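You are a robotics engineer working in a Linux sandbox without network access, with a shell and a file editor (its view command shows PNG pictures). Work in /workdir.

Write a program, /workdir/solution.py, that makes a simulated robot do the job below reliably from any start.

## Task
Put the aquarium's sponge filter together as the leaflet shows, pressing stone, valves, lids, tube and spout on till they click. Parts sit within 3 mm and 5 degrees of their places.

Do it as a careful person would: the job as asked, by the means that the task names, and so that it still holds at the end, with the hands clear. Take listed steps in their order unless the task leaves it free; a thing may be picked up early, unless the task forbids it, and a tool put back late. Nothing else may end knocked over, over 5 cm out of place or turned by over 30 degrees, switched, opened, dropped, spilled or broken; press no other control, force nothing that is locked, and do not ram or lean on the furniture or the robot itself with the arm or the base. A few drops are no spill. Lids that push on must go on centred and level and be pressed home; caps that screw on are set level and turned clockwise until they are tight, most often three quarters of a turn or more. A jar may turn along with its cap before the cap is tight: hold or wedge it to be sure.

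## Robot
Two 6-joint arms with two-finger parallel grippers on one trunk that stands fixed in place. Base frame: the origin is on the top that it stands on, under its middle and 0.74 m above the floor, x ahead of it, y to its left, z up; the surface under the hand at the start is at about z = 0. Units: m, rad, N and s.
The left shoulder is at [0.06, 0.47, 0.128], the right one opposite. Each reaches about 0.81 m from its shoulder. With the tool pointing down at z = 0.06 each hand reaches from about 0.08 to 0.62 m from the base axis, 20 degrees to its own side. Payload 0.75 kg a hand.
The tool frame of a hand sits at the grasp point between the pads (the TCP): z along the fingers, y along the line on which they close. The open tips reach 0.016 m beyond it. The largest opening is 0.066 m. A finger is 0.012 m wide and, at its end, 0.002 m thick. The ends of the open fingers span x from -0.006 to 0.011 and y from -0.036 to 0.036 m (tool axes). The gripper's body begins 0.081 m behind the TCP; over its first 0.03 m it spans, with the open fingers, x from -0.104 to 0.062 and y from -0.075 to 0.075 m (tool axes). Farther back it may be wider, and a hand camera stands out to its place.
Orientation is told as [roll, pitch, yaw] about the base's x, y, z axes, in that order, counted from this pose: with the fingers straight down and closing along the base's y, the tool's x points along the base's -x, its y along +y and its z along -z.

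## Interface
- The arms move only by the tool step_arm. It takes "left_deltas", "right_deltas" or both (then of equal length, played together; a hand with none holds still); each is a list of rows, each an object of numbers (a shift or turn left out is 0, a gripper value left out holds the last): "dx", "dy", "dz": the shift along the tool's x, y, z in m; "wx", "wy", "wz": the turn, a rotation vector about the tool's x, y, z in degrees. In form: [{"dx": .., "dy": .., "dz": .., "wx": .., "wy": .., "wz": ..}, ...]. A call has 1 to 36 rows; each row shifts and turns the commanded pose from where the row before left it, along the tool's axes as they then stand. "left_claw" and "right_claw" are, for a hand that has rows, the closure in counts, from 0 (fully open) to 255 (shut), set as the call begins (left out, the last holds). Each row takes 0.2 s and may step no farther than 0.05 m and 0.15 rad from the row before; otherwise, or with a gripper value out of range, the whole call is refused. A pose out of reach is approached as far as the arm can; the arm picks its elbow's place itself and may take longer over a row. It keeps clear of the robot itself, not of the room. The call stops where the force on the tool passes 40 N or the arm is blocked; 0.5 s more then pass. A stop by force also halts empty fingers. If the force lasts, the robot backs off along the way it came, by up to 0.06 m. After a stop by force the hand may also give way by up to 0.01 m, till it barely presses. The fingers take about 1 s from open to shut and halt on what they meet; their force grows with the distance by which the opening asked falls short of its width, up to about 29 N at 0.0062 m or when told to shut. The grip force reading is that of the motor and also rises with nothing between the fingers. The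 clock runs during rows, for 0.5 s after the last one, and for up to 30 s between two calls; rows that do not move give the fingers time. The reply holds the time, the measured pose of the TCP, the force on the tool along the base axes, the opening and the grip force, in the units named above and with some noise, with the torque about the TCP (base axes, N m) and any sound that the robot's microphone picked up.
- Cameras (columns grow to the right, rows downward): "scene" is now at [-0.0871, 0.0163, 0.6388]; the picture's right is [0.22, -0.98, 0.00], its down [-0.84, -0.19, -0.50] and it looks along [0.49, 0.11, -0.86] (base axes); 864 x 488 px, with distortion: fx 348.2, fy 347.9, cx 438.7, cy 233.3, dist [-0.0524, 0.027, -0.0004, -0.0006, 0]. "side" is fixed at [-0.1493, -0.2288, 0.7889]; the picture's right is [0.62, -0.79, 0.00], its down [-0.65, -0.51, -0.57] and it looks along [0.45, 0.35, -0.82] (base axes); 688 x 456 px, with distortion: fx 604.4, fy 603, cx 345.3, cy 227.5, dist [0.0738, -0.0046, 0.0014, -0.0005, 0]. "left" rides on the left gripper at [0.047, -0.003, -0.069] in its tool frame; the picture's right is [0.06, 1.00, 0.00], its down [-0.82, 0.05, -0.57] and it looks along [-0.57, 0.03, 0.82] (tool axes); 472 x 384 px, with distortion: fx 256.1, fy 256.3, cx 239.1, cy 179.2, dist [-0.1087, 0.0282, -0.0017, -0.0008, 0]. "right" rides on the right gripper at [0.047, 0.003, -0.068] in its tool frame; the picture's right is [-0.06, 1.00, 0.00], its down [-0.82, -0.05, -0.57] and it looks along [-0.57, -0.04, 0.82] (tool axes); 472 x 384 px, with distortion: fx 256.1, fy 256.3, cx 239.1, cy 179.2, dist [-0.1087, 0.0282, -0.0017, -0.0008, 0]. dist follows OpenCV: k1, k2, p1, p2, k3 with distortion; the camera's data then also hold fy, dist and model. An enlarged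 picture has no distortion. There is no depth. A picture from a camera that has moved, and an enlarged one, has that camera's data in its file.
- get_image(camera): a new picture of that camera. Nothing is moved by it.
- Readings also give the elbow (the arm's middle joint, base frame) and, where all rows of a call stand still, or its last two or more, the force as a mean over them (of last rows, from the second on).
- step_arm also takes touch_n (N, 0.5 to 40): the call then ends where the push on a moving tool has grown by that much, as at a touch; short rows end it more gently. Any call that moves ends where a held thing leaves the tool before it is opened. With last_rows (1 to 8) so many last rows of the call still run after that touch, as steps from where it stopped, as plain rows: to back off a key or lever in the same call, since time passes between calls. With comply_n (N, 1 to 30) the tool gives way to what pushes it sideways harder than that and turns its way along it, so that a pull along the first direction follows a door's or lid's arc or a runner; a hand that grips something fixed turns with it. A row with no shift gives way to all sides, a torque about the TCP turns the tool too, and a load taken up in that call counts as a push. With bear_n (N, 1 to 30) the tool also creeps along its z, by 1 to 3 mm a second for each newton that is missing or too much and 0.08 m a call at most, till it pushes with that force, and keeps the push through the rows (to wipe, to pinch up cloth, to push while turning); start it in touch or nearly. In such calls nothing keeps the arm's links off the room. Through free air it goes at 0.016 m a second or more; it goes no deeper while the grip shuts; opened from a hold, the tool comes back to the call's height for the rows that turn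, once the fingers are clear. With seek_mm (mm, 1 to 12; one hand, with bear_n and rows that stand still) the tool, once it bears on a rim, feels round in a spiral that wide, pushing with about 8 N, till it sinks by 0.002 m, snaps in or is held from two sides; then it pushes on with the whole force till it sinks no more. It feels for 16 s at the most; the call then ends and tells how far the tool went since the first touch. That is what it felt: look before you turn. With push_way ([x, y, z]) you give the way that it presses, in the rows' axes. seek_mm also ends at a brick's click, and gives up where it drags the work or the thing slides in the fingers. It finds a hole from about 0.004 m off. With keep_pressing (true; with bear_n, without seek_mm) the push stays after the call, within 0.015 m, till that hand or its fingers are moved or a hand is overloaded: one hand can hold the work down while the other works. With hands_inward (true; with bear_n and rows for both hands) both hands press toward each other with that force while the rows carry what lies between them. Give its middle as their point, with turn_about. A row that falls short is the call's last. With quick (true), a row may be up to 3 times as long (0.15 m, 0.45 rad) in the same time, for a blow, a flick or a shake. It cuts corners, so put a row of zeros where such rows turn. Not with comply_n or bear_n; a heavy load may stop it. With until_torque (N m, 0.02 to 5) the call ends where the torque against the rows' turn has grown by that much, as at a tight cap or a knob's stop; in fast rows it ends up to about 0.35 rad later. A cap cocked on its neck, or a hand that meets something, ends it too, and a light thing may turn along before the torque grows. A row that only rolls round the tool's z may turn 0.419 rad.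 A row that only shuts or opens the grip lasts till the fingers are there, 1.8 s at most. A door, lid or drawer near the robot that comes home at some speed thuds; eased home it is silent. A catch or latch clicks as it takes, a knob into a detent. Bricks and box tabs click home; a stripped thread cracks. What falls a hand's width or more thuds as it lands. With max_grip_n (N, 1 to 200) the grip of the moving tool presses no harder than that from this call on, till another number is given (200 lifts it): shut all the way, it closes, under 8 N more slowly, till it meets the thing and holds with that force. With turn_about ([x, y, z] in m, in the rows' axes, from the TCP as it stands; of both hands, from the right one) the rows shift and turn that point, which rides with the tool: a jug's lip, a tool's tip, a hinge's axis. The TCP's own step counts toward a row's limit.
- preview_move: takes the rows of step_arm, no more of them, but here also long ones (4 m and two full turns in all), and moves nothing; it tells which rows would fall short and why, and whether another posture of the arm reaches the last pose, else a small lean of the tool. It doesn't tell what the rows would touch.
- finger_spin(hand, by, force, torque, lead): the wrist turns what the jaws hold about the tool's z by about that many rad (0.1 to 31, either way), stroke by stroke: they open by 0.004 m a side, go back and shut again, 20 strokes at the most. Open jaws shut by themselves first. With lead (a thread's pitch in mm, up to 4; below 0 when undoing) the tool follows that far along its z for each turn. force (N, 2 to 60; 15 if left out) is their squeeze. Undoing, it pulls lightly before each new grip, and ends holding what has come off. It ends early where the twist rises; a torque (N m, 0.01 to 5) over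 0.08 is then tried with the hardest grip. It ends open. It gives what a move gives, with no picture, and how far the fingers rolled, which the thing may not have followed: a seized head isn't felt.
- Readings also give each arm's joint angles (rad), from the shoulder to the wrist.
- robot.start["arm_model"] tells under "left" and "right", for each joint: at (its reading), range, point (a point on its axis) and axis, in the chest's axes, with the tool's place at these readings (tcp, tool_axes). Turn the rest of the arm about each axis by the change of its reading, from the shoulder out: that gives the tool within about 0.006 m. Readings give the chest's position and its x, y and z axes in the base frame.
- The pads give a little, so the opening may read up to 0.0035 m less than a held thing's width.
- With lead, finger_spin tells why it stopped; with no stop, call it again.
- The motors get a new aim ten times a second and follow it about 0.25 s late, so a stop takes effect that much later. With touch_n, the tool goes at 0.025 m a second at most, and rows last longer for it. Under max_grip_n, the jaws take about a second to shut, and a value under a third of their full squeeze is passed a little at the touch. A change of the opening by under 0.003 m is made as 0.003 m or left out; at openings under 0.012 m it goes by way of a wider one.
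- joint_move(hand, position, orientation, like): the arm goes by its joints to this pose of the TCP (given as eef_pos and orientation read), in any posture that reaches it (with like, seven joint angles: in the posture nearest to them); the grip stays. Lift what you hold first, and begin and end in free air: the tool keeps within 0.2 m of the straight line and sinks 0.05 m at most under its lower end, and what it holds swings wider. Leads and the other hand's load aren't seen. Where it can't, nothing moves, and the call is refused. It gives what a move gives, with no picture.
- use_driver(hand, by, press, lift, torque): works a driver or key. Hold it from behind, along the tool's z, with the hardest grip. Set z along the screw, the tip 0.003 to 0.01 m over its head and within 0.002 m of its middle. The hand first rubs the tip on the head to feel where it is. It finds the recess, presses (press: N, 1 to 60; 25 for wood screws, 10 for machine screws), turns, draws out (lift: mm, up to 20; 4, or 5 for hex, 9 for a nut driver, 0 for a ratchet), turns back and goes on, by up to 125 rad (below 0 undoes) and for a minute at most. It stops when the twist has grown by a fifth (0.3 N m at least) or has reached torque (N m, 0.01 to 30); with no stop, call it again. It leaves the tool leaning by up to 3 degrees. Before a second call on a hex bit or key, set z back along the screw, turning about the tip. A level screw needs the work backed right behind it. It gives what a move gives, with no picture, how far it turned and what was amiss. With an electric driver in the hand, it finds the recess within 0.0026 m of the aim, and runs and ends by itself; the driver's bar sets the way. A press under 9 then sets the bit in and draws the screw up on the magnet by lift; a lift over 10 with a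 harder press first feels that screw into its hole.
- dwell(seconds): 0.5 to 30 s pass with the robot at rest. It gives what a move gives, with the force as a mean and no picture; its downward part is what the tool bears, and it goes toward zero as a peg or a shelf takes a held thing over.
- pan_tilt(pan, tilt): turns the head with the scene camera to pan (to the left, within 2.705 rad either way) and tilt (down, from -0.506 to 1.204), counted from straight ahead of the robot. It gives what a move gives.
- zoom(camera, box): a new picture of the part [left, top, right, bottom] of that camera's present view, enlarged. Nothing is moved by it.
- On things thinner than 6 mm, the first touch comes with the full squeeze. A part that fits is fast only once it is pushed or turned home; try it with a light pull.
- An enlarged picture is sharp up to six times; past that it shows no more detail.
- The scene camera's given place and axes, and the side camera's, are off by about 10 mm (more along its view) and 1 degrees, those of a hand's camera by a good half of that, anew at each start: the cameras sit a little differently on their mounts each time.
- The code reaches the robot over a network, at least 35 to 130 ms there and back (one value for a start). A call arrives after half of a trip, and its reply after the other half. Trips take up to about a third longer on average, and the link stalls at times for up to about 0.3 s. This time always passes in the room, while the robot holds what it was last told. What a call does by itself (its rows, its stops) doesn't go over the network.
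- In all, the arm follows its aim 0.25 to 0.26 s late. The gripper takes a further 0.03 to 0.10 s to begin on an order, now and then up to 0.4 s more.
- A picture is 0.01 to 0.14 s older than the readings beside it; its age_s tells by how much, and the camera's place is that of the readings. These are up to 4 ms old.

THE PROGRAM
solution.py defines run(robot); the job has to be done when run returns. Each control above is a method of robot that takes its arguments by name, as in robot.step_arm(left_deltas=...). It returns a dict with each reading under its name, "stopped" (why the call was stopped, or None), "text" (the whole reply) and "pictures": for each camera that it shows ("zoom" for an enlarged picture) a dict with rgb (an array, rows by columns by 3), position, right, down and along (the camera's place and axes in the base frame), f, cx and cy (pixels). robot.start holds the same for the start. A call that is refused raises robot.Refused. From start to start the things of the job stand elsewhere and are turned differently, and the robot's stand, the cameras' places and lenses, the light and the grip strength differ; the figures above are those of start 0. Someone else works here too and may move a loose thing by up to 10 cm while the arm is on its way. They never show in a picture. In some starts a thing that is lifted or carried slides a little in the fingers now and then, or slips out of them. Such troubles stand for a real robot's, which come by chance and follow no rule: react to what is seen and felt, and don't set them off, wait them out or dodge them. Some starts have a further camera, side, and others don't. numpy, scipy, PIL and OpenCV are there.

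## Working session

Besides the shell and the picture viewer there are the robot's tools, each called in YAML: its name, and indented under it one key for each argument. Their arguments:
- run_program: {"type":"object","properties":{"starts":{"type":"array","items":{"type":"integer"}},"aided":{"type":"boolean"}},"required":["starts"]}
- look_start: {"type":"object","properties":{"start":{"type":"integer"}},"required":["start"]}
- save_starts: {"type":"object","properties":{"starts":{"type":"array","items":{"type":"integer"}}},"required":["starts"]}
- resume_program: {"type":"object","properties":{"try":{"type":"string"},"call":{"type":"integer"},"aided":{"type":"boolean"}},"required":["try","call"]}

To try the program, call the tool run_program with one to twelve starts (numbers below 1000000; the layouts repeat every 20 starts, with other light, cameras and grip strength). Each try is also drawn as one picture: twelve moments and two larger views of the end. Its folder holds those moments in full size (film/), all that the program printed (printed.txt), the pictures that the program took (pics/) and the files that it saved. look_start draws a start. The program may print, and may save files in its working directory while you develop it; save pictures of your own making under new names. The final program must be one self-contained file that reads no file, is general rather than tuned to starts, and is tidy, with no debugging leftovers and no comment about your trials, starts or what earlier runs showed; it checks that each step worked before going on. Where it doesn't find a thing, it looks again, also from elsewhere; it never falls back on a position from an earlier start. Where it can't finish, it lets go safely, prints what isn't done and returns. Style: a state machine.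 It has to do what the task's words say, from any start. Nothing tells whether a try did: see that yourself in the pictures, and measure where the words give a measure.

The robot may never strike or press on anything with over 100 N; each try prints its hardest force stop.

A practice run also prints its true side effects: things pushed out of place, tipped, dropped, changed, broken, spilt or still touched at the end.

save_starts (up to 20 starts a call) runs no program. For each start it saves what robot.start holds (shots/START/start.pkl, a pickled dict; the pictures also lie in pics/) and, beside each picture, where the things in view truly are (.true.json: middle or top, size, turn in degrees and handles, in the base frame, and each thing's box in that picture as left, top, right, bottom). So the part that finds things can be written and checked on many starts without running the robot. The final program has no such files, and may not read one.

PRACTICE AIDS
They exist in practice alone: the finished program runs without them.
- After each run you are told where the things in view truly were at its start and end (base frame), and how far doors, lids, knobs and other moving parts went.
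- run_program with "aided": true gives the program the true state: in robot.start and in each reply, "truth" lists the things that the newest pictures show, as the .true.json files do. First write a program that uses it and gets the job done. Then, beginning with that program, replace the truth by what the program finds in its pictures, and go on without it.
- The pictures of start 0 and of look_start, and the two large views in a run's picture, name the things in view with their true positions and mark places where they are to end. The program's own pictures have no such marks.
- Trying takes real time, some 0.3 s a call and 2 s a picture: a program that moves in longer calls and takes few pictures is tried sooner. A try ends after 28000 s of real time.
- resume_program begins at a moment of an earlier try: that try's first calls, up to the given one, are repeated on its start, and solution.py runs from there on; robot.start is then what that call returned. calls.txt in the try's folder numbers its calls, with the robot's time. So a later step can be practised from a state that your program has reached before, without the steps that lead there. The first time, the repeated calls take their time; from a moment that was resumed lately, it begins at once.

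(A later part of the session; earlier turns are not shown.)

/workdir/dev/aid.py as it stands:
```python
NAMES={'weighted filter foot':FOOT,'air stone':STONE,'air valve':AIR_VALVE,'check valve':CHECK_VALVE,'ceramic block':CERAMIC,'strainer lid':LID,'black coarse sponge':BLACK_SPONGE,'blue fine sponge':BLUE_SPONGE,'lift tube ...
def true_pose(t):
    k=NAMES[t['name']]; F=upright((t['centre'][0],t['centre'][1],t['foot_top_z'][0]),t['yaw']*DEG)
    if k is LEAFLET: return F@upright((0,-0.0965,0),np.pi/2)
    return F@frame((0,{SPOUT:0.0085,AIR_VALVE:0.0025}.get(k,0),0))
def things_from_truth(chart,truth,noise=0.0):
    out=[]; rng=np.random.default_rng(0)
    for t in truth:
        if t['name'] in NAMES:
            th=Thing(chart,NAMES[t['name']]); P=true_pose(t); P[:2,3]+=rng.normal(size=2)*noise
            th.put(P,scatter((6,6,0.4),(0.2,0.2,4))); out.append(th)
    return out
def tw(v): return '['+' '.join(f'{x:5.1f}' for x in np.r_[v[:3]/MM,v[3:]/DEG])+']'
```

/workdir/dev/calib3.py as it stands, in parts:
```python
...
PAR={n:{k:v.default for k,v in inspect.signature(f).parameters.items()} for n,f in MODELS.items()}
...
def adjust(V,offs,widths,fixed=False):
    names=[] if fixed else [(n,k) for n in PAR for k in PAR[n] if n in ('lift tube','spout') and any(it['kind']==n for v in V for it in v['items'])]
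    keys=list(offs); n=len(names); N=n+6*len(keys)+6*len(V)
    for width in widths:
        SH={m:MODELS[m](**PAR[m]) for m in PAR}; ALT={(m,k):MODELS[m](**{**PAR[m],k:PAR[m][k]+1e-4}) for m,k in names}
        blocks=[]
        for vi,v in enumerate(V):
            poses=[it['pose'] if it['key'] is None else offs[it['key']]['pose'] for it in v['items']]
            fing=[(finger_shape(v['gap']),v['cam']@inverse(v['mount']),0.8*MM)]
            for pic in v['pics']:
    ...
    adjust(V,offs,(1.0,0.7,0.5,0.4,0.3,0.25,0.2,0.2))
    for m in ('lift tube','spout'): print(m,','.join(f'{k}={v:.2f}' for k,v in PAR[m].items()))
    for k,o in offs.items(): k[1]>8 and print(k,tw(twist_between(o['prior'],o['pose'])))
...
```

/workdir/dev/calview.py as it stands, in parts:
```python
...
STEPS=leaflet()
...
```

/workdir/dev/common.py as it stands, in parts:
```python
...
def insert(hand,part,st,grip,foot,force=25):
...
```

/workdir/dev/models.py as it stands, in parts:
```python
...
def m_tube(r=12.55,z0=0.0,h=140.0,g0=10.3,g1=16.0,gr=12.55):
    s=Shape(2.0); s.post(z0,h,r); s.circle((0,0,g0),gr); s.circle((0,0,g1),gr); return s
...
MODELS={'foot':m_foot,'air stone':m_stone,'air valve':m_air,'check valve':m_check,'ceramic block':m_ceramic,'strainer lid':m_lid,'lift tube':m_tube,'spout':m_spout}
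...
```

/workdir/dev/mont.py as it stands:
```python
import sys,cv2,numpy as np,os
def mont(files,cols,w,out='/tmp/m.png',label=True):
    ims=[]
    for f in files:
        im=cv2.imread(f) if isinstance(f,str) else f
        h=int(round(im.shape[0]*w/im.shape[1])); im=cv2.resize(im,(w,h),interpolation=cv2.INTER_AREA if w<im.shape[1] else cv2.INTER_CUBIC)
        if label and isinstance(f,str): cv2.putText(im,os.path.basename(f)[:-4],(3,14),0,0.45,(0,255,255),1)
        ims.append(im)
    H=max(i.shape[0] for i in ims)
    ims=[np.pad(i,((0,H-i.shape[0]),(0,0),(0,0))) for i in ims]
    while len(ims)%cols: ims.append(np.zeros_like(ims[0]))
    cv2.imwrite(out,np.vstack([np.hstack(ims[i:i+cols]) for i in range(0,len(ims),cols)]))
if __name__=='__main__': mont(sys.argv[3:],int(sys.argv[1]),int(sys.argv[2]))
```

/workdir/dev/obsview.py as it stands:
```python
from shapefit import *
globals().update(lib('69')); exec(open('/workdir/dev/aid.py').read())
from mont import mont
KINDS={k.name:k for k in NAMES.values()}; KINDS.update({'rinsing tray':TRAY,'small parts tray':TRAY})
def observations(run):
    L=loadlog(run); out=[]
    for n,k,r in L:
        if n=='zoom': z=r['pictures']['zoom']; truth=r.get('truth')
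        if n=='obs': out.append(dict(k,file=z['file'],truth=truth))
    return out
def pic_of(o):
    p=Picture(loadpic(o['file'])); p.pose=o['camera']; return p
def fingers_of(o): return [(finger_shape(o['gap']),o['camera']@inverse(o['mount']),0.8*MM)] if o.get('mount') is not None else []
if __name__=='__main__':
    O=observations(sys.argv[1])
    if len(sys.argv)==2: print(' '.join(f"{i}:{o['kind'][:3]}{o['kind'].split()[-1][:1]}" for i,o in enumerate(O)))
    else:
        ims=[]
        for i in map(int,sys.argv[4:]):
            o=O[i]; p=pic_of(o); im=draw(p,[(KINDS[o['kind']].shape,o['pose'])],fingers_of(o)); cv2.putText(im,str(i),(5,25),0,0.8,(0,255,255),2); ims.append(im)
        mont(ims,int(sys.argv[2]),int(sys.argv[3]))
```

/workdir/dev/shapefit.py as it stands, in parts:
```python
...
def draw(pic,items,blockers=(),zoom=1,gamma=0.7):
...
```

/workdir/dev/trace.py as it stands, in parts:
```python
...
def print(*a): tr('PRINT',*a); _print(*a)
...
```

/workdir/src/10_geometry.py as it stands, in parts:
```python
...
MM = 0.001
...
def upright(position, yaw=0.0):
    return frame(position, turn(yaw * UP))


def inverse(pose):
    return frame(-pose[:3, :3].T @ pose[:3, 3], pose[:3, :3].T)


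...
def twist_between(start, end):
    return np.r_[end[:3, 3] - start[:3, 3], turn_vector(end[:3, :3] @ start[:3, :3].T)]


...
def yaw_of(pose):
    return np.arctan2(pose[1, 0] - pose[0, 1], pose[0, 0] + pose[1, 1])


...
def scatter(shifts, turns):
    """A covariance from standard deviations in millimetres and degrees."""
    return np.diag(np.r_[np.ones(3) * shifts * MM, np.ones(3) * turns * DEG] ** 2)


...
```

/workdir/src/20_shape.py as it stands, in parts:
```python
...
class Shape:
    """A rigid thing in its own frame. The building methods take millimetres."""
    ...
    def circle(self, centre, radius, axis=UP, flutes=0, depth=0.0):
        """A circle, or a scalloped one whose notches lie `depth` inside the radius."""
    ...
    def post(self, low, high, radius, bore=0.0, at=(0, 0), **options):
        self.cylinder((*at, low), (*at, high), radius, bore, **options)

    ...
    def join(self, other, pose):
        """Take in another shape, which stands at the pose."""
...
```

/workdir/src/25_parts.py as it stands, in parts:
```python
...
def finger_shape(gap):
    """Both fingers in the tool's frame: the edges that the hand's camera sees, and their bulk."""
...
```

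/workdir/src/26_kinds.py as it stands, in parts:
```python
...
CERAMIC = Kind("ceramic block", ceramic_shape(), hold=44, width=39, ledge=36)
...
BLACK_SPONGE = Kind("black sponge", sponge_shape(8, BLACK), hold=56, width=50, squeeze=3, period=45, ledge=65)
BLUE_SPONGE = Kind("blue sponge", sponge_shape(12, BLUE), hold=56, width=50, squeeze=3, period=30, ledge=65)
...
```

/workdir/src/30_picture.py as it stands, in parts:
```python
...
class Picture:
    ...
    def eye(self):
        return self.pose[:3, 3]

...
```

```bash
cd /workdir/dev; cat models.py; cat calib.py | head -30; cat shapefit.py | head -60; cat calview.py | head -30
```

```text
"parametrised twins of the shapes, for calibration"
def m_foot(L=85.8,W=40.8,h=12.0,b=1.25,rr=3.95,co=24.0,ci=21.35,ct=38.0,cf=12.0,so=17.0,si=13.65,st=35.9,sf=23.5,nr=1.4,nt=34.0,pr=6.95,pt=24.0,br=2.5,bt=32.0,by=-33.0,pad=2.0):
    s=Shape(2.5)
    for level,side in itertools.product((b+rr,h-rr),(-1,1)):
        s.cylinder((-L,side*W,level),(L,side*W,level),rr,ends=(0,0)); s.cylinder((side*L,-W,level),(side*L,W,level),rr,ends=(0,0))
    core=np.array([L,W,(h-b)/2-rr])
    s.hull([np.multiply(c,core+rr*way)+(0,0,(h+b)/2) for c in itertools.product((-1,1),repeat=3) for way in np.eye(3)])
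    for x in (-54,54):
        s.post(h,ct,co,ci,at=(x,0)); s.circle((x,0,cf),ci)
    s.post(h,st,so,si); s.post(h,sf,si,ends=(0,1),sides=False); s.post(sf,nt,nr)
    s.post(h,pt,pr,at=(0,by)); s.post(pt,bt,br,at=(0,by),ends=(1,0))
    return s
def m_stone(r=7.5,z0=0.9,z1=29.2,rt=6.6,h=30.1):
    s=Shape(1.0); s.post(z0,z1,r,ends=(1,0)); s.post(z1,h,rt,ends=(0,1),sides=False); return s
def m_air(r=6.95,z0=0.0,z1=25.5,rs=5.95,z2=26.3,br=2.58,z3=32.5,rt=1.75,h=34.0,kr=5.0,k0=8.95,k1=12.0,kz=16.1):
    s=Shape(0.9); s.post(z0,z1,r); s.post(z1,z2,rs,ends=(0,1),sides=False); s.post(z2,z3,br,ends=(1,0)); s.post(z3,h,rt,ends=(0,1),sides=False)
    s.cylinder((0,-k0,kz),(0,-k1,kz),kr); s.cylinder((0,-6.8,kz),(0,-k0,kz),1.95,ends=(0,0)); return s
def m_check(r=7.0,z0=0.5,z1=27.0,rs=6.0,z2=28.1,br=2.56,z3=35.0,rt=1.8,h=37.0,wr=7.3,w0=11.9,w1=16.55):
    s=Shape(0.9); s.post(z0,z1,r); s.post(w0,w1,wr); s.post(z1,z2,rs,ends=(0,1),sides=False); s.post(z2,z3,br,ends=(1,0)); s.post(z3,h,rt,ends=(0,1),sides=False); return s
def m_ceramic(r=20.0,z0=1.45,z1=34.3,rt=18.5,h=36.0,bore=5.85):
    s=Shape(2.0); s.post(z0,z1,r); s.post(z1,h,rt,bore,ends=(0,1),sides=False); return s
def m_lid(r=27.0,z0=0.0,z1=20.95,z2=23.2,sr=8.0,z3=88.0,rt=5.0,h=95.0):
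    s=Shape(2.0); s.post(z0,z1,r); s.post(z1,z2,20.0,ends=(0,0),sides=False); s.post(z2,z3,sr,ends=(1,0)); s.post(z3,h,rt,ends=(0,1),sides=False); return s
def m_tube(r=12.55,z0=0.0,h=140.0,g0=10.3,g1=16.0,gr=12.55):
    s=Shape(2.0); s.post(z0,h,r); s.circle((0,0,g0),gr); s.circle((0,0,g1),gr); return s
def m_spout(cr=15.0,z0=0.0,ct=18.1,r=12.1,z1=25.9,R=9.8,y=31.1):
    s=Shape(1.5); s.post(z0,ct,cr); s.post(ct,z1,r,ends=(1,0))
    s.bend((0,-R,z1),np.array([0,R,0]),np.array([0,0,R]),r); s.cylinder((0,-R,z1+R),(0,-y,z1+R),r,ends=(0,1)); return s
MODELS={'foot':m_foot,'air stone':m_stone,'air valve':m_air,'check valve':m_check,'ceramic block':m_ceramic,'strainer lid':m_lid,'lift tube':m_tube,'spout':m_spout}
def sponge(n,R,d,z0,z1,Rt,h,hr,hd,rs):
    s=Shape(2.0); s.post(0,h,Rt-d-0.2,hr,ends=(0,0),sides=False); s.post(z0,z1,R-d,hr,ends=(0,0),sides=False); s.barrel((0,0,z0),(0,0,z1),rs)
    s.circle((0,0,z0),R,flutes=n,depth=d); s.circle((0,0,h),Rt,flutes=n,depth=d); s.circle((0,0,h),hr,flutes=n,depth=hd); return s
def m_black(R=25.9,d=2.1,z0=2.1,z1=63.0,Rt=24.65,h=65.0,hr=8.77,hd=0.67,rs=25.83): return sponge(8,R,d,z0,z1,Rt,h,hr,hd,rs)
def m_blue(R=25.9,d=2.1,z0=2.1,z1=63.0,Rt=24.65,h=65.0,hr=8.77,hd=0.67,rs=25.83): return sponge(12,R,d,z0,z1,Rt,h,hr,hd,rs)
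MODELS.update({'black sponge':m_black,'blue sponge':m_blue})
from calview import *
import inspect, scipy.sparse as sp
from obsview import observations, pic_of, KINDS
exec(open('/workdir/dev/models.py').read())
PAR={n:{k:v.default for k,v in inspect.signature(f).parameters.items()} for n,f in MODELS.items()}
P0={n:dict(p) for n,p in PAR.items()}
FIX={('foot','pad')}
TIGHT={'h':0.15,'ct':0.1,'cf':0.3,'pt':0.3,'nt':0.3,'nr':0.2}
def make_views(runs,loose=3):
    V=[]; offs={}
    for run in runs:
        for c in cals(run):
            items=[dict(kind='foot',pose=np.eye(4),key=None)]; bl=[]
            back=inverse(c['foot'])
            for i,P in c['seated']+[(c['step'],c['part'])]:
                st=STEPS[i]; rel=back@P; pose=st.seat@upright((0,0,0),yaw_of(rel))
                if st.kind.name in MODELS and not (c['tag']=='held' and i==c['step'] and st.kind is CERAMIC):
                    offs.setdefault((run,i),dict(pose=pose,prior=pose,spread=scatter(*( ((0.8,0.8,0.02),(0.05,0.05,5)) if st.kind is CERAMIC else ((0.1,0.1,0.05),(0.1,0.1,5))))))
                    items.append(dict(kind=st.kind.name,key=(run,i)))
                else: bl.append((st.kind.shape,rel,1.0*MM))
            cam=back@c['camera']; pics=pics_of(c)
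            V.append(dict(items=items,cam=cam,prior=cam,pics=pics,bl=bl,gap=c['gap'],mount=c['mount'],name=f"{run}:{c['step']}{c['tag'][0]}",spread=scatter(4,1.5)))
        O=[o for o in observations(run) if o['ok'] and o['kind'] in MODELS and (o['state']=='fetch' and not o['held'] or o['kind']=='foot' and o['step']==0 and o['state']=='thread')]
        for o in O[::loose]:
            back=inverse(o['pose']); cam=back@o['camera']
            bl=[(KINDS[k].shape,back@P,0.7*MM) for k,P in o['others'] if np.linalg.norm(P[:3,3]-o['pose'][:3,3])<0.12]
            V.append(dict(items=[dict(kind=o['kind'],pose=np.eye(4),key=None)],cam=cam,prior=cam,pics=[pic_of(o)],bl=bl,gap=o['gap'],mount=o['mount'],name=f"{run}:{o['kind'][:7]}",spread=scatter(5,0.7)))
    return V,offs
def adjust(V,offs,widths,fixed=False):
    names=[] if fixed else [(n,k) for n in PAR for k in PAR[n] if (n,k) not in FIX and any(it['kind']==n for v in V for it in v['items'])]
from io_ import *
g=lib('39'); globals().update(g)
def draw(pic,items,blockers=(),zoom=1,gamma=0.7):
    im=(255*(pic.rgb[:,:,::-1]/255.)**gamma).astype(np.uint8)
    if zoom!=1: im=cv2.resize(im,None,fx=zoom,fy=zoom,interpolation=cv2.INTER_CUBIC)
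    for shape,pose in items:
        s=EdgeSamples(shape,pose,pic,blockers)
        if len(s)<4: continue
        w=np.maximum(0.25*MM,0.8/s.scale)
        o,st=s.peaks(3*np.median(w)); seen,cr=match_edges(o,st,np.zeros(len(s)),w)
        for p,c in zip(s.pixels,cr):
            cv2.circle(im,tuple(np.round(((p+0.5)*zoom-0.5)*16).astype(int)),14,(0,255,255) if c>0.3 else (255,0,255),-1,cv2.LINE_AA,4)
    return im
def bundle(make,par,sig,views,widths=(1.5,1.2,1,0.7,0.5,0.4,0.3,0.25,0.2,0.2),verbose=True):
    """views: list of dict(pose,prior,spread,pics,blockers)"""
    names=[k for k in par if sig.get(k,0)>0]; p0=dict(par); par=dict(par)
    for width in widths:
        if not hasattr(views[0]['pics'][0],'extra'): sh=make(**par); alt=[make(**{**par,k:par[k]+1e-4}) for k in names]
        n=len(names); N=n+6*len(views); blocks=[]
        for vi,v in enumerate(views):
            for pic in v['pics']:
                if hasattr(pic,'extra'):
                    sh=make(**par,**pic.extra); alt=[make(**{**par,k:par[k]+1e-4},**pic.extra) for k in names]
                s=EdgeSamples(sh,v['pose'],pic,v.get('blockers',()))
                if len(s)<4: continue
                eye=carry(inverse(v['pose']),pic.eye); P=sh.outline(eye)[0]
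                J=np.zeros((len(s),N))
                for j,a in enumerate(alt):
                    Q=a.outline(eye)[0]
                    if len(Q)==len(P): J[:,j]=((((Q-P)[s.kept]/1e-4)@v['pose'][:3,:3].T)*s.push).sum(1)
                J[:,n+6*vi:n+6*vi+6]=s.jacobian
                w=np.maximum(width*MM,0.8/s.scale)
                blocks.append((J,*s.peaks(3*np.median(w)),w,np.full(len(s),vi)))
        J,O,S,W,V=[np.concatenate(b) for b in zip(*blocks)]
        Pm=np.zeros((N,N)); mv=np.zeros(N)
        for j,k in enumerate(names): Pm[j,j]=1/sig[k]**2; mv[j]=par[k]-p0[k]
        for vi,v in enumerate(views):
            sl=slice(n+6*vi,n+6*vi+6); Pm[sl,sl]=np.linalg.inv(v['spread']); mv[sl]=twist_between(v['prior'],v['pose'])
        step=np.zeros(N)
        for _ in range(6):
            seen,cr=match_edges(O,S,J@step,W); w=J.T*(cr/(2*W)**2); I=w@J+Pm
            step=np.linalg.solve(I,w@seen-Pm@mv)
        for j,k in enumerate(names): par[k]+=step[j]
        for vi,v in enumerate(views): v['pose']=nudged(v['pose'],step[n+6*vi:n+6*vi+6]); v['support']=cr[V==vi].mean() if (V==vi).any() else 0
    sd=np.sqrt(np.diag(np.linalg.inv(I)))
    if verbose:
        print('  '.join(f'{k}={par[k]:.2f}±{sd[j]:.2f}' for j,k in enumerate(names)))
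        print('support',np.round([v['support'] for v in views],2))
    return par
def diagcov(t,r): return np.diag(np.r_[np.ones(3)*t*MM,np.ones(3)*r*DEG]**2)
def locate(sh,prior,pics,blockers=(),reach=0.03,t=10,r=4,n=6):
    c=[]
    for sc in(0.94,0.97,1,1.03,1.06):
        p=prior.copy(); p[:3,3]=pics[0].eye+(p[:3,3]-pics[0].eye)*sc; c.append(p)
    fits=[refine(sh,p,prior,diagcov(t,r),pics,blockers,widths=(2,1.5,1.2,0.8,0.5,0.3)) for p in slide(sh,c,pics[0],blockers,reach,n,1.5*MM)]
    return max(fits,key=lambda f:f.merit)

def undist(d):
    K=np.array([[d['f'],0,d['cx']],[0,d['fy'],d['cy']],[0,0,1]]); K2=K.copy(); K2[1,1]=d['f']
    e=dict(d); e['rgb']=cv2.undistort(d['rgb'],K,np.array(d['dist']),None,K2); return e
from shapefit import *
globals().update(lib('69')); exec(open('/workdir/dev/aid.py').read())
from mont import mont
STEPS=leaflet()
def cals(run):
    L=loadlog(run); out=[]; z=[]
    for n,k,r in L:
        if n=='zoom': z.append(r['pictures']['zoom'])
        if n=='cal': out.append(dict(k,files=[p['file'] for p in z[-2:]],run=run))
    return out
def pics_of(c):
    ps=[Picture(loadpic(f)) for f in c['files']]
    for p in ps: p.pose=c['camera']
    return ps
def fingers_of(o): return [(finger_shape(o['gap']),o['camera']@inverse(o['mount']),0.8*MM)]
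if __name__=='__main__':
    C=cals(sys.argv[1]); ims=[]
    for a in sys.argv[4:]:
        i,j=map(int,a.split(':')); c=C[i]; p=pics_of(c)[j]
        items=[(FOOT.shape,c['foot']),(STEPS[c['step']].kind.shape,c['part'])]
        bl=fingers_of(c)+[(STEPS[s].kind.shape,P,0.3*MM) for s,P in c['seated']]
        ims.append(draw(p,items[j:j+1],bl+[items[1-j]+(-0.3*MM,)],zoom=2))
    mont(ims,int(sys.argv[2]),int(sys.argv[3]))
```

```bash
cd /workdir/dev; cat > calib4.py <<'EOF'
"shape calibration from check-state picture pairs (foot + seated part) and loose views"
src=open('/workdir/dev/calib3.py').read()
exec(src[:src.index('def make_views')])
WHICH=sys.argv[1].split(',')
exec(src[src.index('def adjust'):src.index("if __name__")].replace("n in ('lift tube','spout')","n in WHICH and (n,k) not in FIX"))
FIX={('black sponge','h'),('blue sponge','h'),('black sponge','z1'),('blue sponge','z1')}
def make_views(runs,loose=2):
    V=[]; offs={}
    for run in runs:
        O=observations(run); seen=set()
        for a,b in zip(O,O[1:]):
            if a['state']=='check' and a['kind']=='foot' and a['ok'] and b['kind'] in WHICH and b['ok'] and b['step'] not in seen:
                seen.add(b['step']); back=inverse(b['others'][0][1]); cam=back@b['camera']
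                items=[dict(kind='foot',pose=np.eye(4),key=None)]; bl=[]
                rest=[(k,back@P) for k,P in b['others'][1:]+[(b['kind'],b['post'])]]
                for k,rel in rest:
                    i=next((i for i,st in enumerate(STEPS) if st.kind.name==k and np.linalg.norm(st.seat[:3,3]-rel[:3,3])<0.008),None)
                    if i is None: continue
                    st=STEPS[i]; pose=st.seat@upright((0,0,0),yaw_of(rel))
                    offs.setdefault((run,i),dict(pose=pose,prior=pose,spread=scatter(*( ((0.8,0.8,0.02),(0.3,0.3,8)) if st.kind in (CERAMIC,BLACK_SPONGE,BLUE_SPONGE) else ((0.1,0.1,0.05),(0.1,0.1,5))))))
                    items.append(dict(kind=st.kind.name,key=(run,i)))
                V.append(dict(items=items,cam=cam,prior=cam,pics=[pic_of(a),pic_of(b)],bl=bl,gap=a['gap'],mount=a['mount'],name=f"{run}:{b['step']}",spread=scatter(4,1.5)))
        O=[o for o in O if o['ok'] and o['kind'] in WHICH and (o['state']=='fetch' and not o['held'])]
        for o in O[::loose]:
            back=inverse(o['pose']); cam=back@o['camera']
            bl=[(KINDS[k].shape,back@P,0.7*MM) for k,P in o['others'] if np.linalg.norm(P[:3,3]-o['pose'][:3,3])<0.12]
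            V.append(dict(items=[dict(kind=o['kind'],pose=np.eye(4),key=None)],cam=cam,prior=cam,pics=[pic_of(o)],bl=bl,gap=o['gap'],mount=o['mount'],name=f"{run}:{o['kind'][:7]}",spread=scatter(5,0.7)))
    return V,offs
V,offs=make_views(sys.argv[2:]); print(len(V),'views')
adjust(V,offs,(1.5,1.0),fixed=True)
adjust(V,offs,(1.5,1.2,1.0,0.7,0.5,0.4,0.3,0.25,0.2,0.2))
for m in WHICH: print(m,','.join(f'{k}={v:.2f}' for k,v in PAR[m].items()))
for k,o in offs.items(): STEPS[k[1]].kind.name in WHICH and print(k,tw(twist_between(o['prior'],o['pose'])))
ims=[]
for v in V:
    pic=v['pics'][-1]; pic.pose=v['cam']
    its=[(MODELS[it['kind']](**PAR[it['kind']]),it['pose'] if it['key'] is None else offs[it['key']]['pose']) for it in v['items'] if it['kind'] in WHICH]
    ims.append(draw(pic,its,[(finger_shape(v['gap']),v['cam']@inverse(v['mount']),0.8*MM)],gamma=0.5))
pickle.dump(ims,open('/tmp/calims.pkl','wb'))
mont(ims[:6],3,600)
EOF
time python3 calib4.py "black sponge,blue sponge" 15_0 15_41 15_43 16_45
```

```text
24 views
1.5 support {'foot': 0.8, 'air sto': 0.85, 'air val': 0.78, 'check v': 0.85, 'straine': 0.8, 'black s': 0.8, 'blue sp': 0.89}
1.0 support {'foot': 0.8, 'air sto': 0.83, 'air val': 0.77, 'check v': 0.82, 'straine': 0.81, 'black s': 0.75, 'blue sp': 0.87}
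1.5 support {'foot': 0.82, 'air sto': 0.86, 'air val': 0.77, 'check v': 0.85, 'straine': 0.81, 'black s': 0.85, 'blue sp': 0.91}
1.2 support {'foot': 0.84, 'air sto': 0.84, 'air val': 0.78, 'check v': 0.85, 'straine': 0.83, 'black s': 0.84, 'blue sp': 0.91}
1.0 support {'foot': 0.84, 'air sto': 0.83, 'air val': 0.78, 'check v': 0.85, 'straine': 0.82, 'black s': 0.83, 'blue sp': 0.9}
0.7 support {'foot': 0.82, 'air sto': 0.81, 'air val': 0.76, 'check v': 0.84, 'straine': 0.8, 'black s': 0.81, 'blue sp': 0.88}
0.5 support {'foot': 0.79, 'air sto': 0.77, 'air val': 0.71, 'check v': 0.8, 'straine': 0.76, 'black s': 0.78, 'blue sp': 0.87}
0.4 support {'foot': 0.77, 'air sto': 0.75, 'air val': 0.68, 'check v': 0.76, 'straine': 0.74, 'black s': 0.76, 'blue sp': 0.85}
0.3 support {'foot': 0.75, 'air sto': 0.71, 'air val': 0.63, 'check v': 0.72, 'straine': 0.7, 'black s': 0.72, 'blue sp': 0.83}
0.25 support {'foot': 0.75, 'air sto': 0.7, 'air val': 0.62, 'check v': 0.7, 'straine': 0.68, 'black s': 0.7, 'blue sp': 0.81}
0.2 support {'foot': 0.75, 'air sto': 0.69, 'air val': 0.62, 'check v': 0.69, 'straine': 0.68, 'black s': 0.68, 'blue sp': 0.79}
0.2 support {'foot': 0.75, 'air sto': 0.7, 'air val': 0.62, 'check v': 0.69, 'straine': 0.67, 'black s': 0.68, 'blue sp': 0.79}
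black sponge R=27.02,d=2.17,z0=2.02,z1=63.00,Rt=25.62,h=65.00,hr=9.14,hd=0.72,rs=26.84
blue sponge R=27.01,d=2.05,z0=2.23,z1=63.00,Rt=25.59,h=65.00,hr=9.10,hd=0.64,rs=26.91
('15_0', 7) [ -0.1   0.7  -0.0   0.0  -0.1   0.2]
('15_0', 8) [ -0.4   0.4   0.0   0.1   0.1  -0.0]
('15_41', 7) [ -0.1   0.1   0.0  -0.1  -0.1   0.9]
('15_41', 8) [ -0.2  -0.4   0.0  -0.1   0.0   0.2]
('15_43', 7) [ -0.3   0.1  -0.0   0.0  -0.0   0.4]
('15_43', 8) [ -0.6   0.1   0.0  -0.0   0.2   0.6]
('16_45', 7) [  0.2   0.4   0.0   0.0  -0.0   0.1]
real	0m11.613s
user	0m11.109s
sys	0m0.349s
```

View /tmp/m.png

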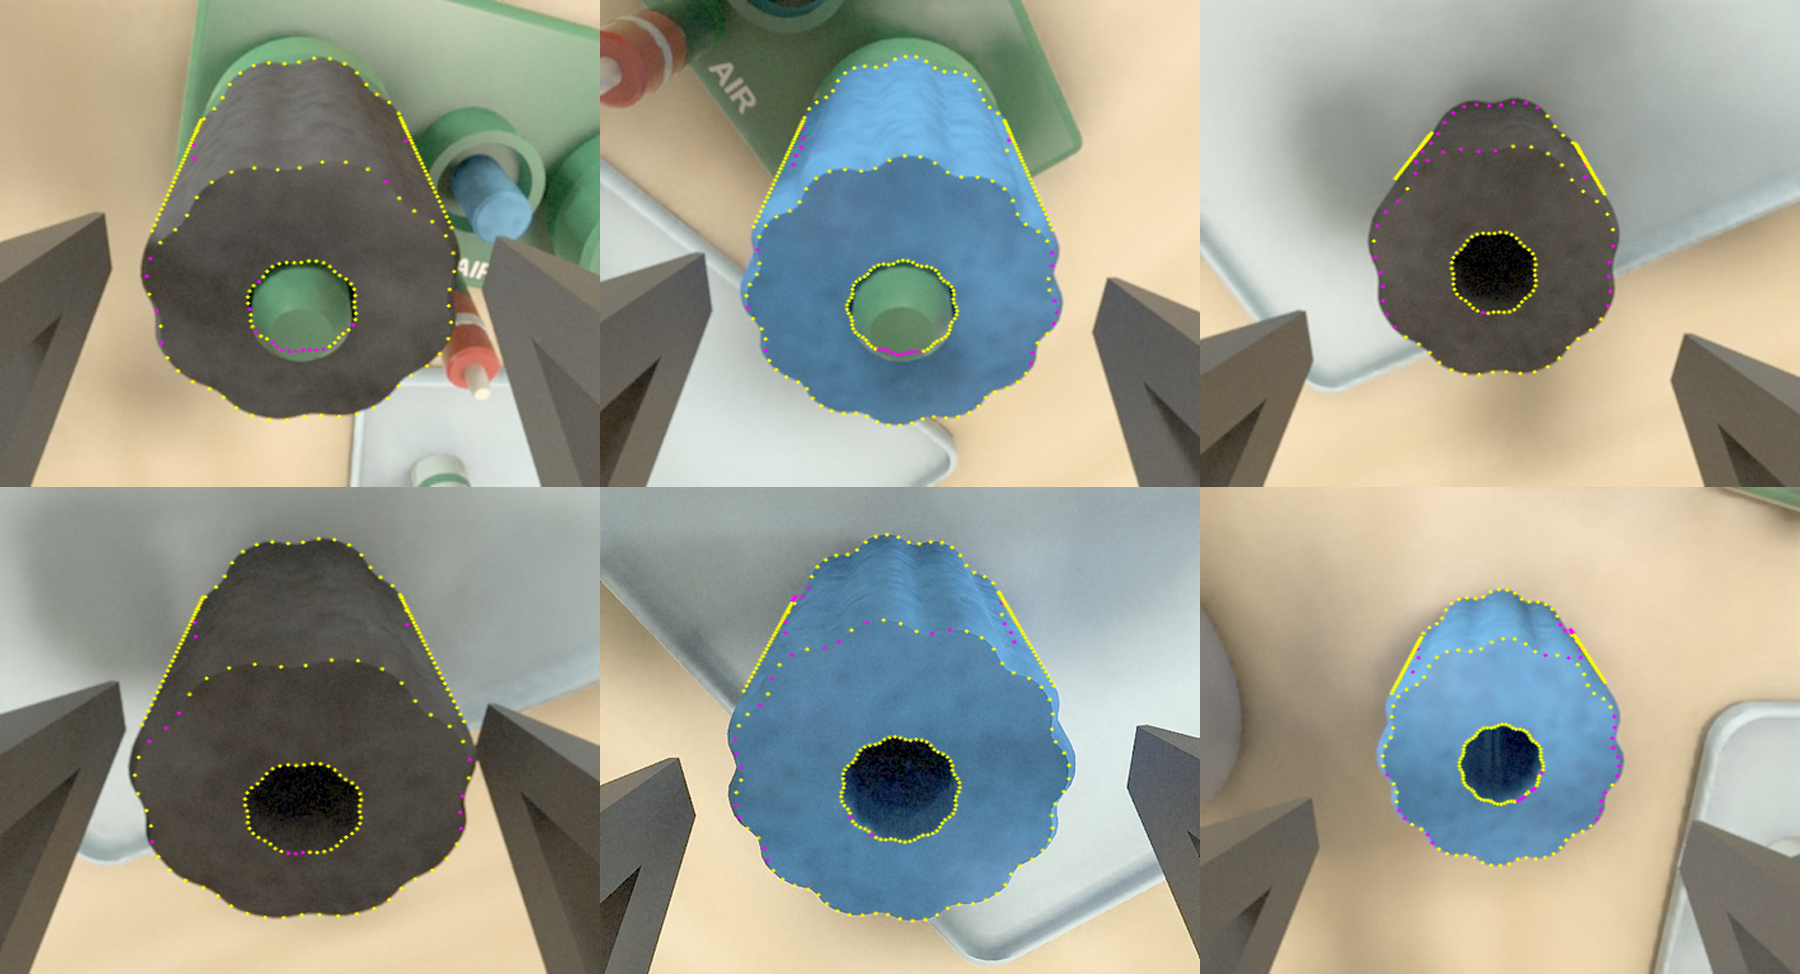

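```bash
cd /workdir/dev; sed -i 's/R=25.9,d=2.1,z0=2.1,z1=63.0,Rt=24.65,h=65.0,hr=8.77,hd=0.67,rs=25.83/R=27.0,d=2.1,z0=2.1,z1=63.0,Rt=25.6,h=65.0,hr=9.12,hd=0.68,rs=26.87/' models.py; time python3 calib4.py "lift tube,spout" 15_0 15_41 15_43; python3 - <<'EOF'
import pickle,sys
sys.path.insert(0,'/workdir/dev')
from mont import mont
ims=pickle.load(open('/tmp/calims.pkl','rb')); print(len(ims))
mont(ims[:9],3,600)
EOF
```

```text
22 views
1.5 support {'foot': 0.84, 'air val': 0.81, 'check v': 0.89, 'straine': 0.75, 'lift tu': 0.9, 'spout': 0.91, 'black s': 0.81, 'blue sp': 0.88}
1.0 support {'foot': 0.87, 'air val': 0.84, 'check v': 0.88, 'straine': 0.77, 'lift tu': 0.9, 'spout': 0.89, 'black s': 0.79, 'blue sp': 0.87}
1.5 support {'foot': 0.84, 'air val': 0.81, 'check v': 0.89, 'straine': 0.76, 'lift tu': 0.9, 'spout': 0.92, 'black s': 0.81, 'blue sp': 0.89}
1.2 support {'foot': 0.88, 'air val': 0.8, 'check v': 0.87, 'straine': 0.79, 'lift tu': 0.9, 'spout': 0.91, 'black s': 0.78, 'blue sp': 0.87}
1.0 support {'foot': 0.88, 'air val': 0.84, 'check v': 0.88, 'straine': 0.77, 'lift tu': 0.91, 'spout': 0.91, 'black s': 0.79, 'blue sp': 0.87}
0.7 support {'foot': 0.86, 'air val': 0.81, 'check v': 0.87, 'straine': 0.72, 'lift tu': 0.9, 'spout': 0.92, 'black s': 0.74, 'blue sp': 0.85}
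0.5 support {'foot': 0.83, 'air val': 0.78, 'check v': 0.82, 'straine': 0.67, 'lift tu': 0.87, 'spout': 0.9, 'black s': 0.68, 'blue sp': 0.81}
0.4 support {'foot': 0.81, 'air val': 0.74, 'check v': 0.79, 'straine': 0.63, 'lift tu': 0.85, 'spout': 0.89, 'black s': 0.64, 'blue sp': 0.78}
0.3 support {'foot': 0.79, 'air val': 0.69, 'check v': 0.73, 'straine': 0.58, 'lift tu': 0.81, 'spout': 0.87, 'black s': 0.58, 'blue sp': 0.73}
0.25 support {'foot': 0.78, 'air val': 0.68, 'check v': 0.7, 'straine': 0.57, 'lift tu': 0.79, 'spout': 0.85, 'black s': 0.55, 'blue sp': 0.7}
0.2 support {'foot': 0.78, 'air val': 0.68, 'check v': 0.69, 'straine': 0.57, 'lift tu': 0.78, 'spout': 0.82, 'black s': 0.54, 'blue sp': 0.7}
0.2 support {'foot': 0.78, 'air val': 0.68, 'check v': 0.69, 'straine': 0.57, 'lift tu': 0.78, 'spout': 0.82, 'black s': 0.54, 'blue sp': 0.7}
lift tube r=12.54,z0=0.01,h=139.98,g0=10.28,g1=16.33,gr=12.48
spout cr=15.44,z0=0.05,ct=18.10,r=12.41,z1=25.93,R=9.85,y=32.20
('15_0', 9) [  0.0  -0.0  -0.0  -0.1  -0.1  -0.1]
('15_0', 10) [ -0.0   0.0   0.0   0.0   0.0   0.0]
('15_41', 9) [  0.0  -0.0  -0.0   0.0  -0.0  -0.0]
('15_41', 10) [  0.0   0.0  -0.0   0.0  -0.0  -0.1]
('15_43', 9) [  0.0  -0.0  -0.0   0.0  -0.0  -0.0]
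('15_43', 10) [  0.0   0.0   0.0   0.0   0.0   0.0]
22
real	0m13.405s
user	0m12.872s
sys	0m0.261s
```

View /tmp/m.png

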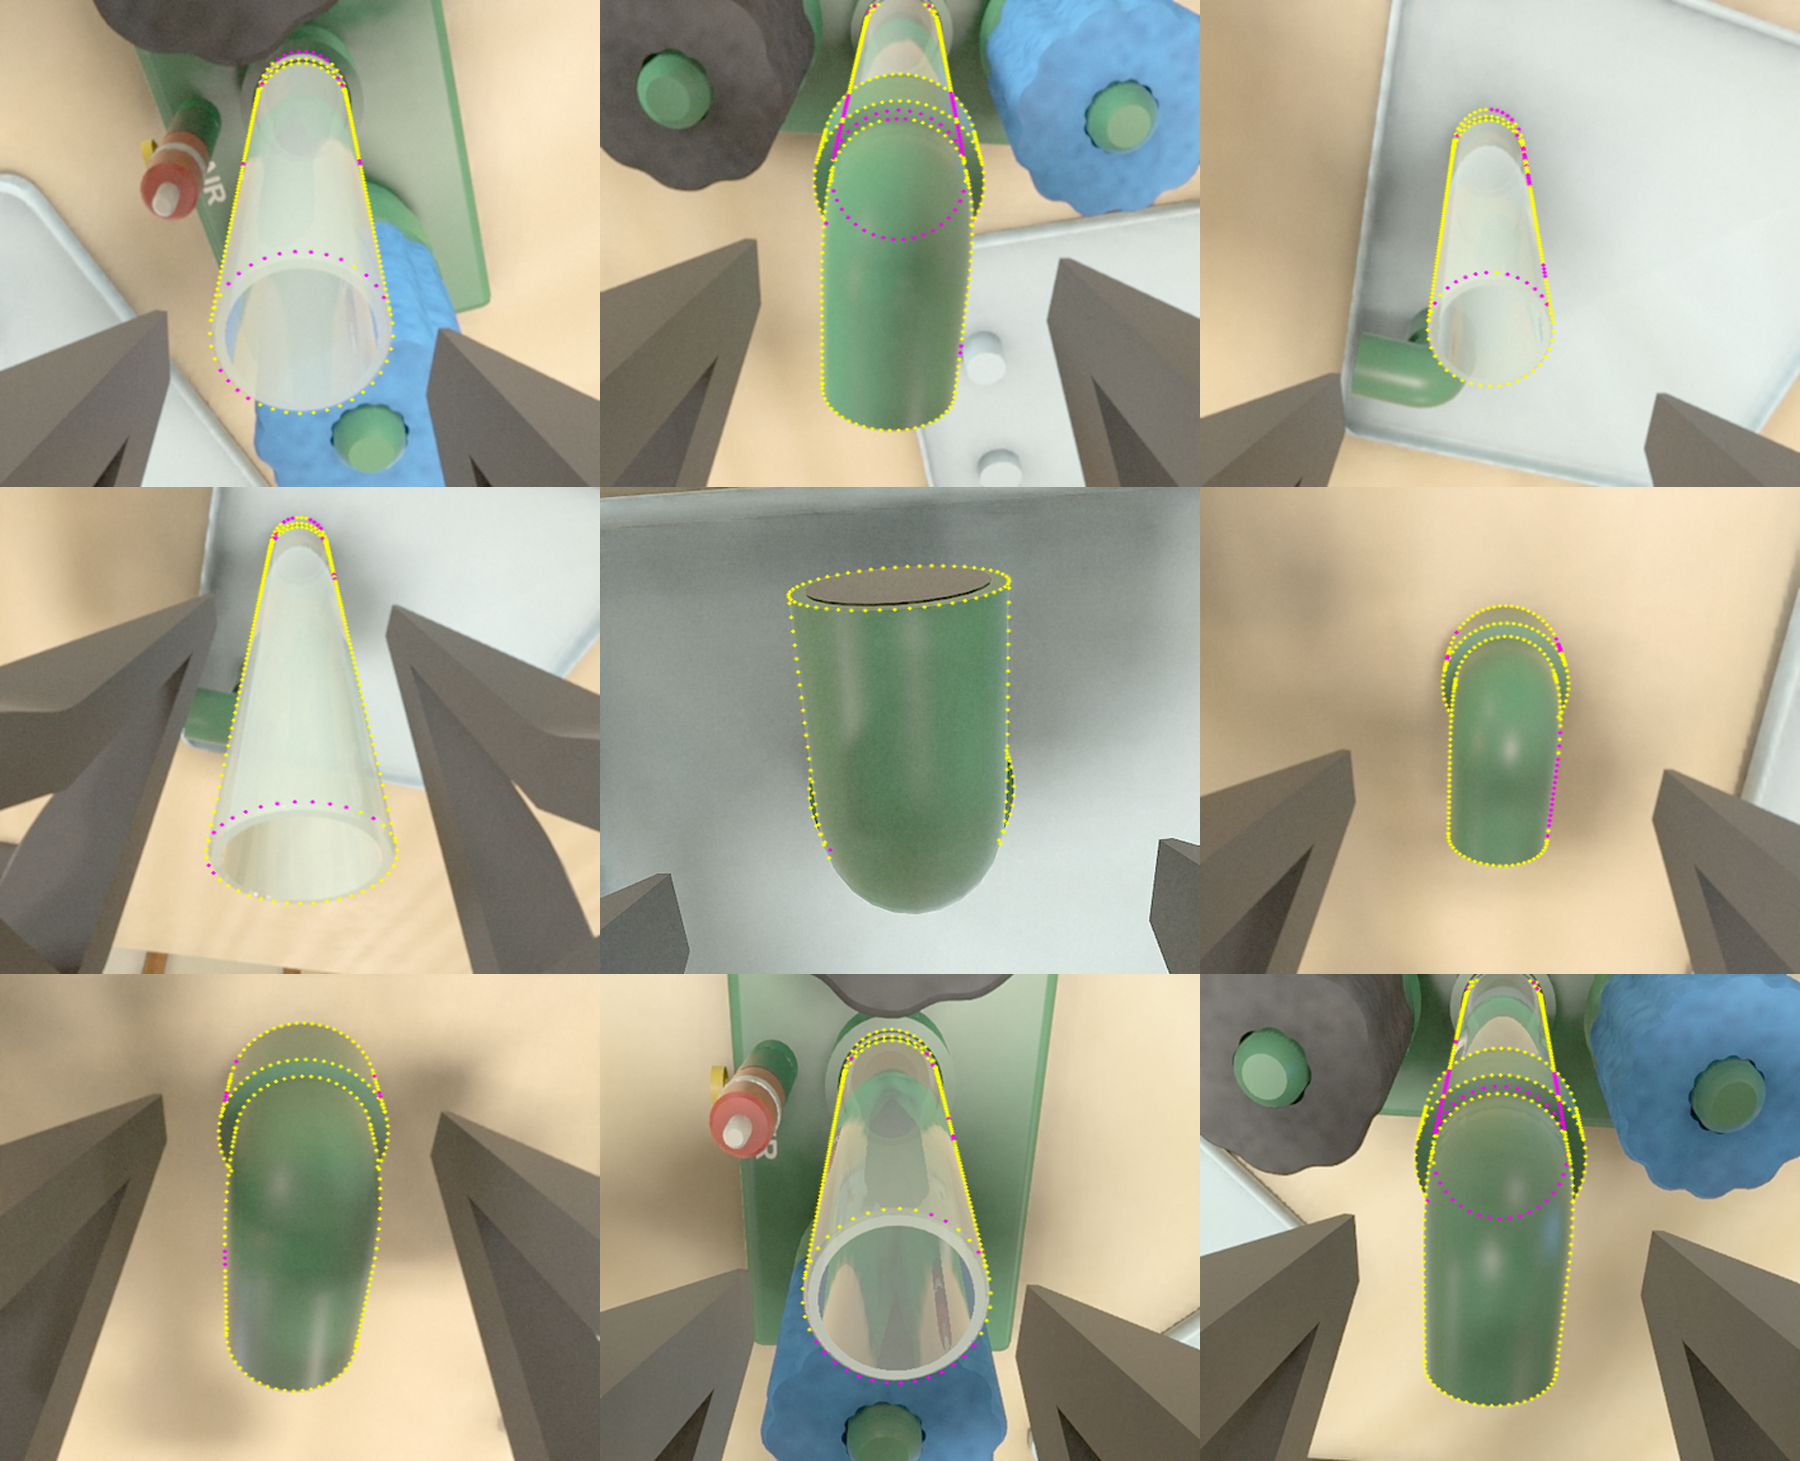

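```bash
cd /workdir/dev; python3 - <<'EOF'
import sys
sys.path.insert(0,'/workdir/dev'); from sub import sub
sub('dev/models.py',"""def m_tube(r=12.55,z0=0.0,h=140.0,g0=10.3,g1=16.0,gr=12.55):
    s=Shape(2.0); s.post(z0,h,r); s.circle((0,0,g0),gr); s.circle((0,0,g1),gr); return s""","""def m_tube(r=12.5,z0=0.0,z1=139.0,h=140.0,g0=10.3,g1=16.3,rt=12.0,bore=10.5):
    s=Shape(2.0); s.post(z0,z1,r,ends=(1,0)); s.post(z1,h,rt,bore,ends=(0,1),sides=False); s.circle((0,0,g0),r); s.circle((0,0,g1),r); return s""")
sub('dev/models.py',"cr=15.0,z0=0.0,ct=18.1,r=12.1,z1=25.9,R=9.8,y=31.1","cr=15.45,z0=0.0,ct=18.1,r=12.42,z1=25.95,R=9.9,y=32.2")
EOF
python3 calib4.py "lift tube,spout" 15_0 15_41 15_43 | tail -9; python3 - <<'EOF'
import pickle,sys
sys.path.insert(0,'/workdir/dev')
from mont import mont
ims=pickle.load(open('/tmp/calims.pkl','rb')); print(len(ims))
mont([ims[i] for i in (0,2,3,7,9,10)],3,500)
EOF
```

```text
0.2 support {'foot': 0.78, 'air val': 0.67, 'check v': 0.69, 'straine': 0.57, 'lift tu': 0.81, 'spout': 0.82, 'black s': 0.54, 'blue sp': 0.7}
lift tube r=12.55,z0=-0.00,z1=139.00,h=140.00,g0=10.40,g1=16.64,rt=11.86,bore=10.45
spout cr=15.45,z0=0.04,ct=18.10,r=12.43,z1=25.72,R=9.73,y=32.50
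('15_0', 9) [  0.0  -0.0   0.0  -0.0  -0.1  -0.1]
('15_0', 10) [ -0.0   0.0   0.0   0.0   0.0   0.0]
('15_41', 9) [  0.0  -0.0   0.0   0.0  -0.0  -0.0]
('15_41', 10) [  0.0   0.0  -0.0   0.0  -0.0  -0.1]
('15_43', 9) [  0.0  -0.0   0.0  -0.0  -0.0  -0.0]
('15_43', 10) [  0.0   0.0  -0.0  -0.0   0.0   0.0]
22
```

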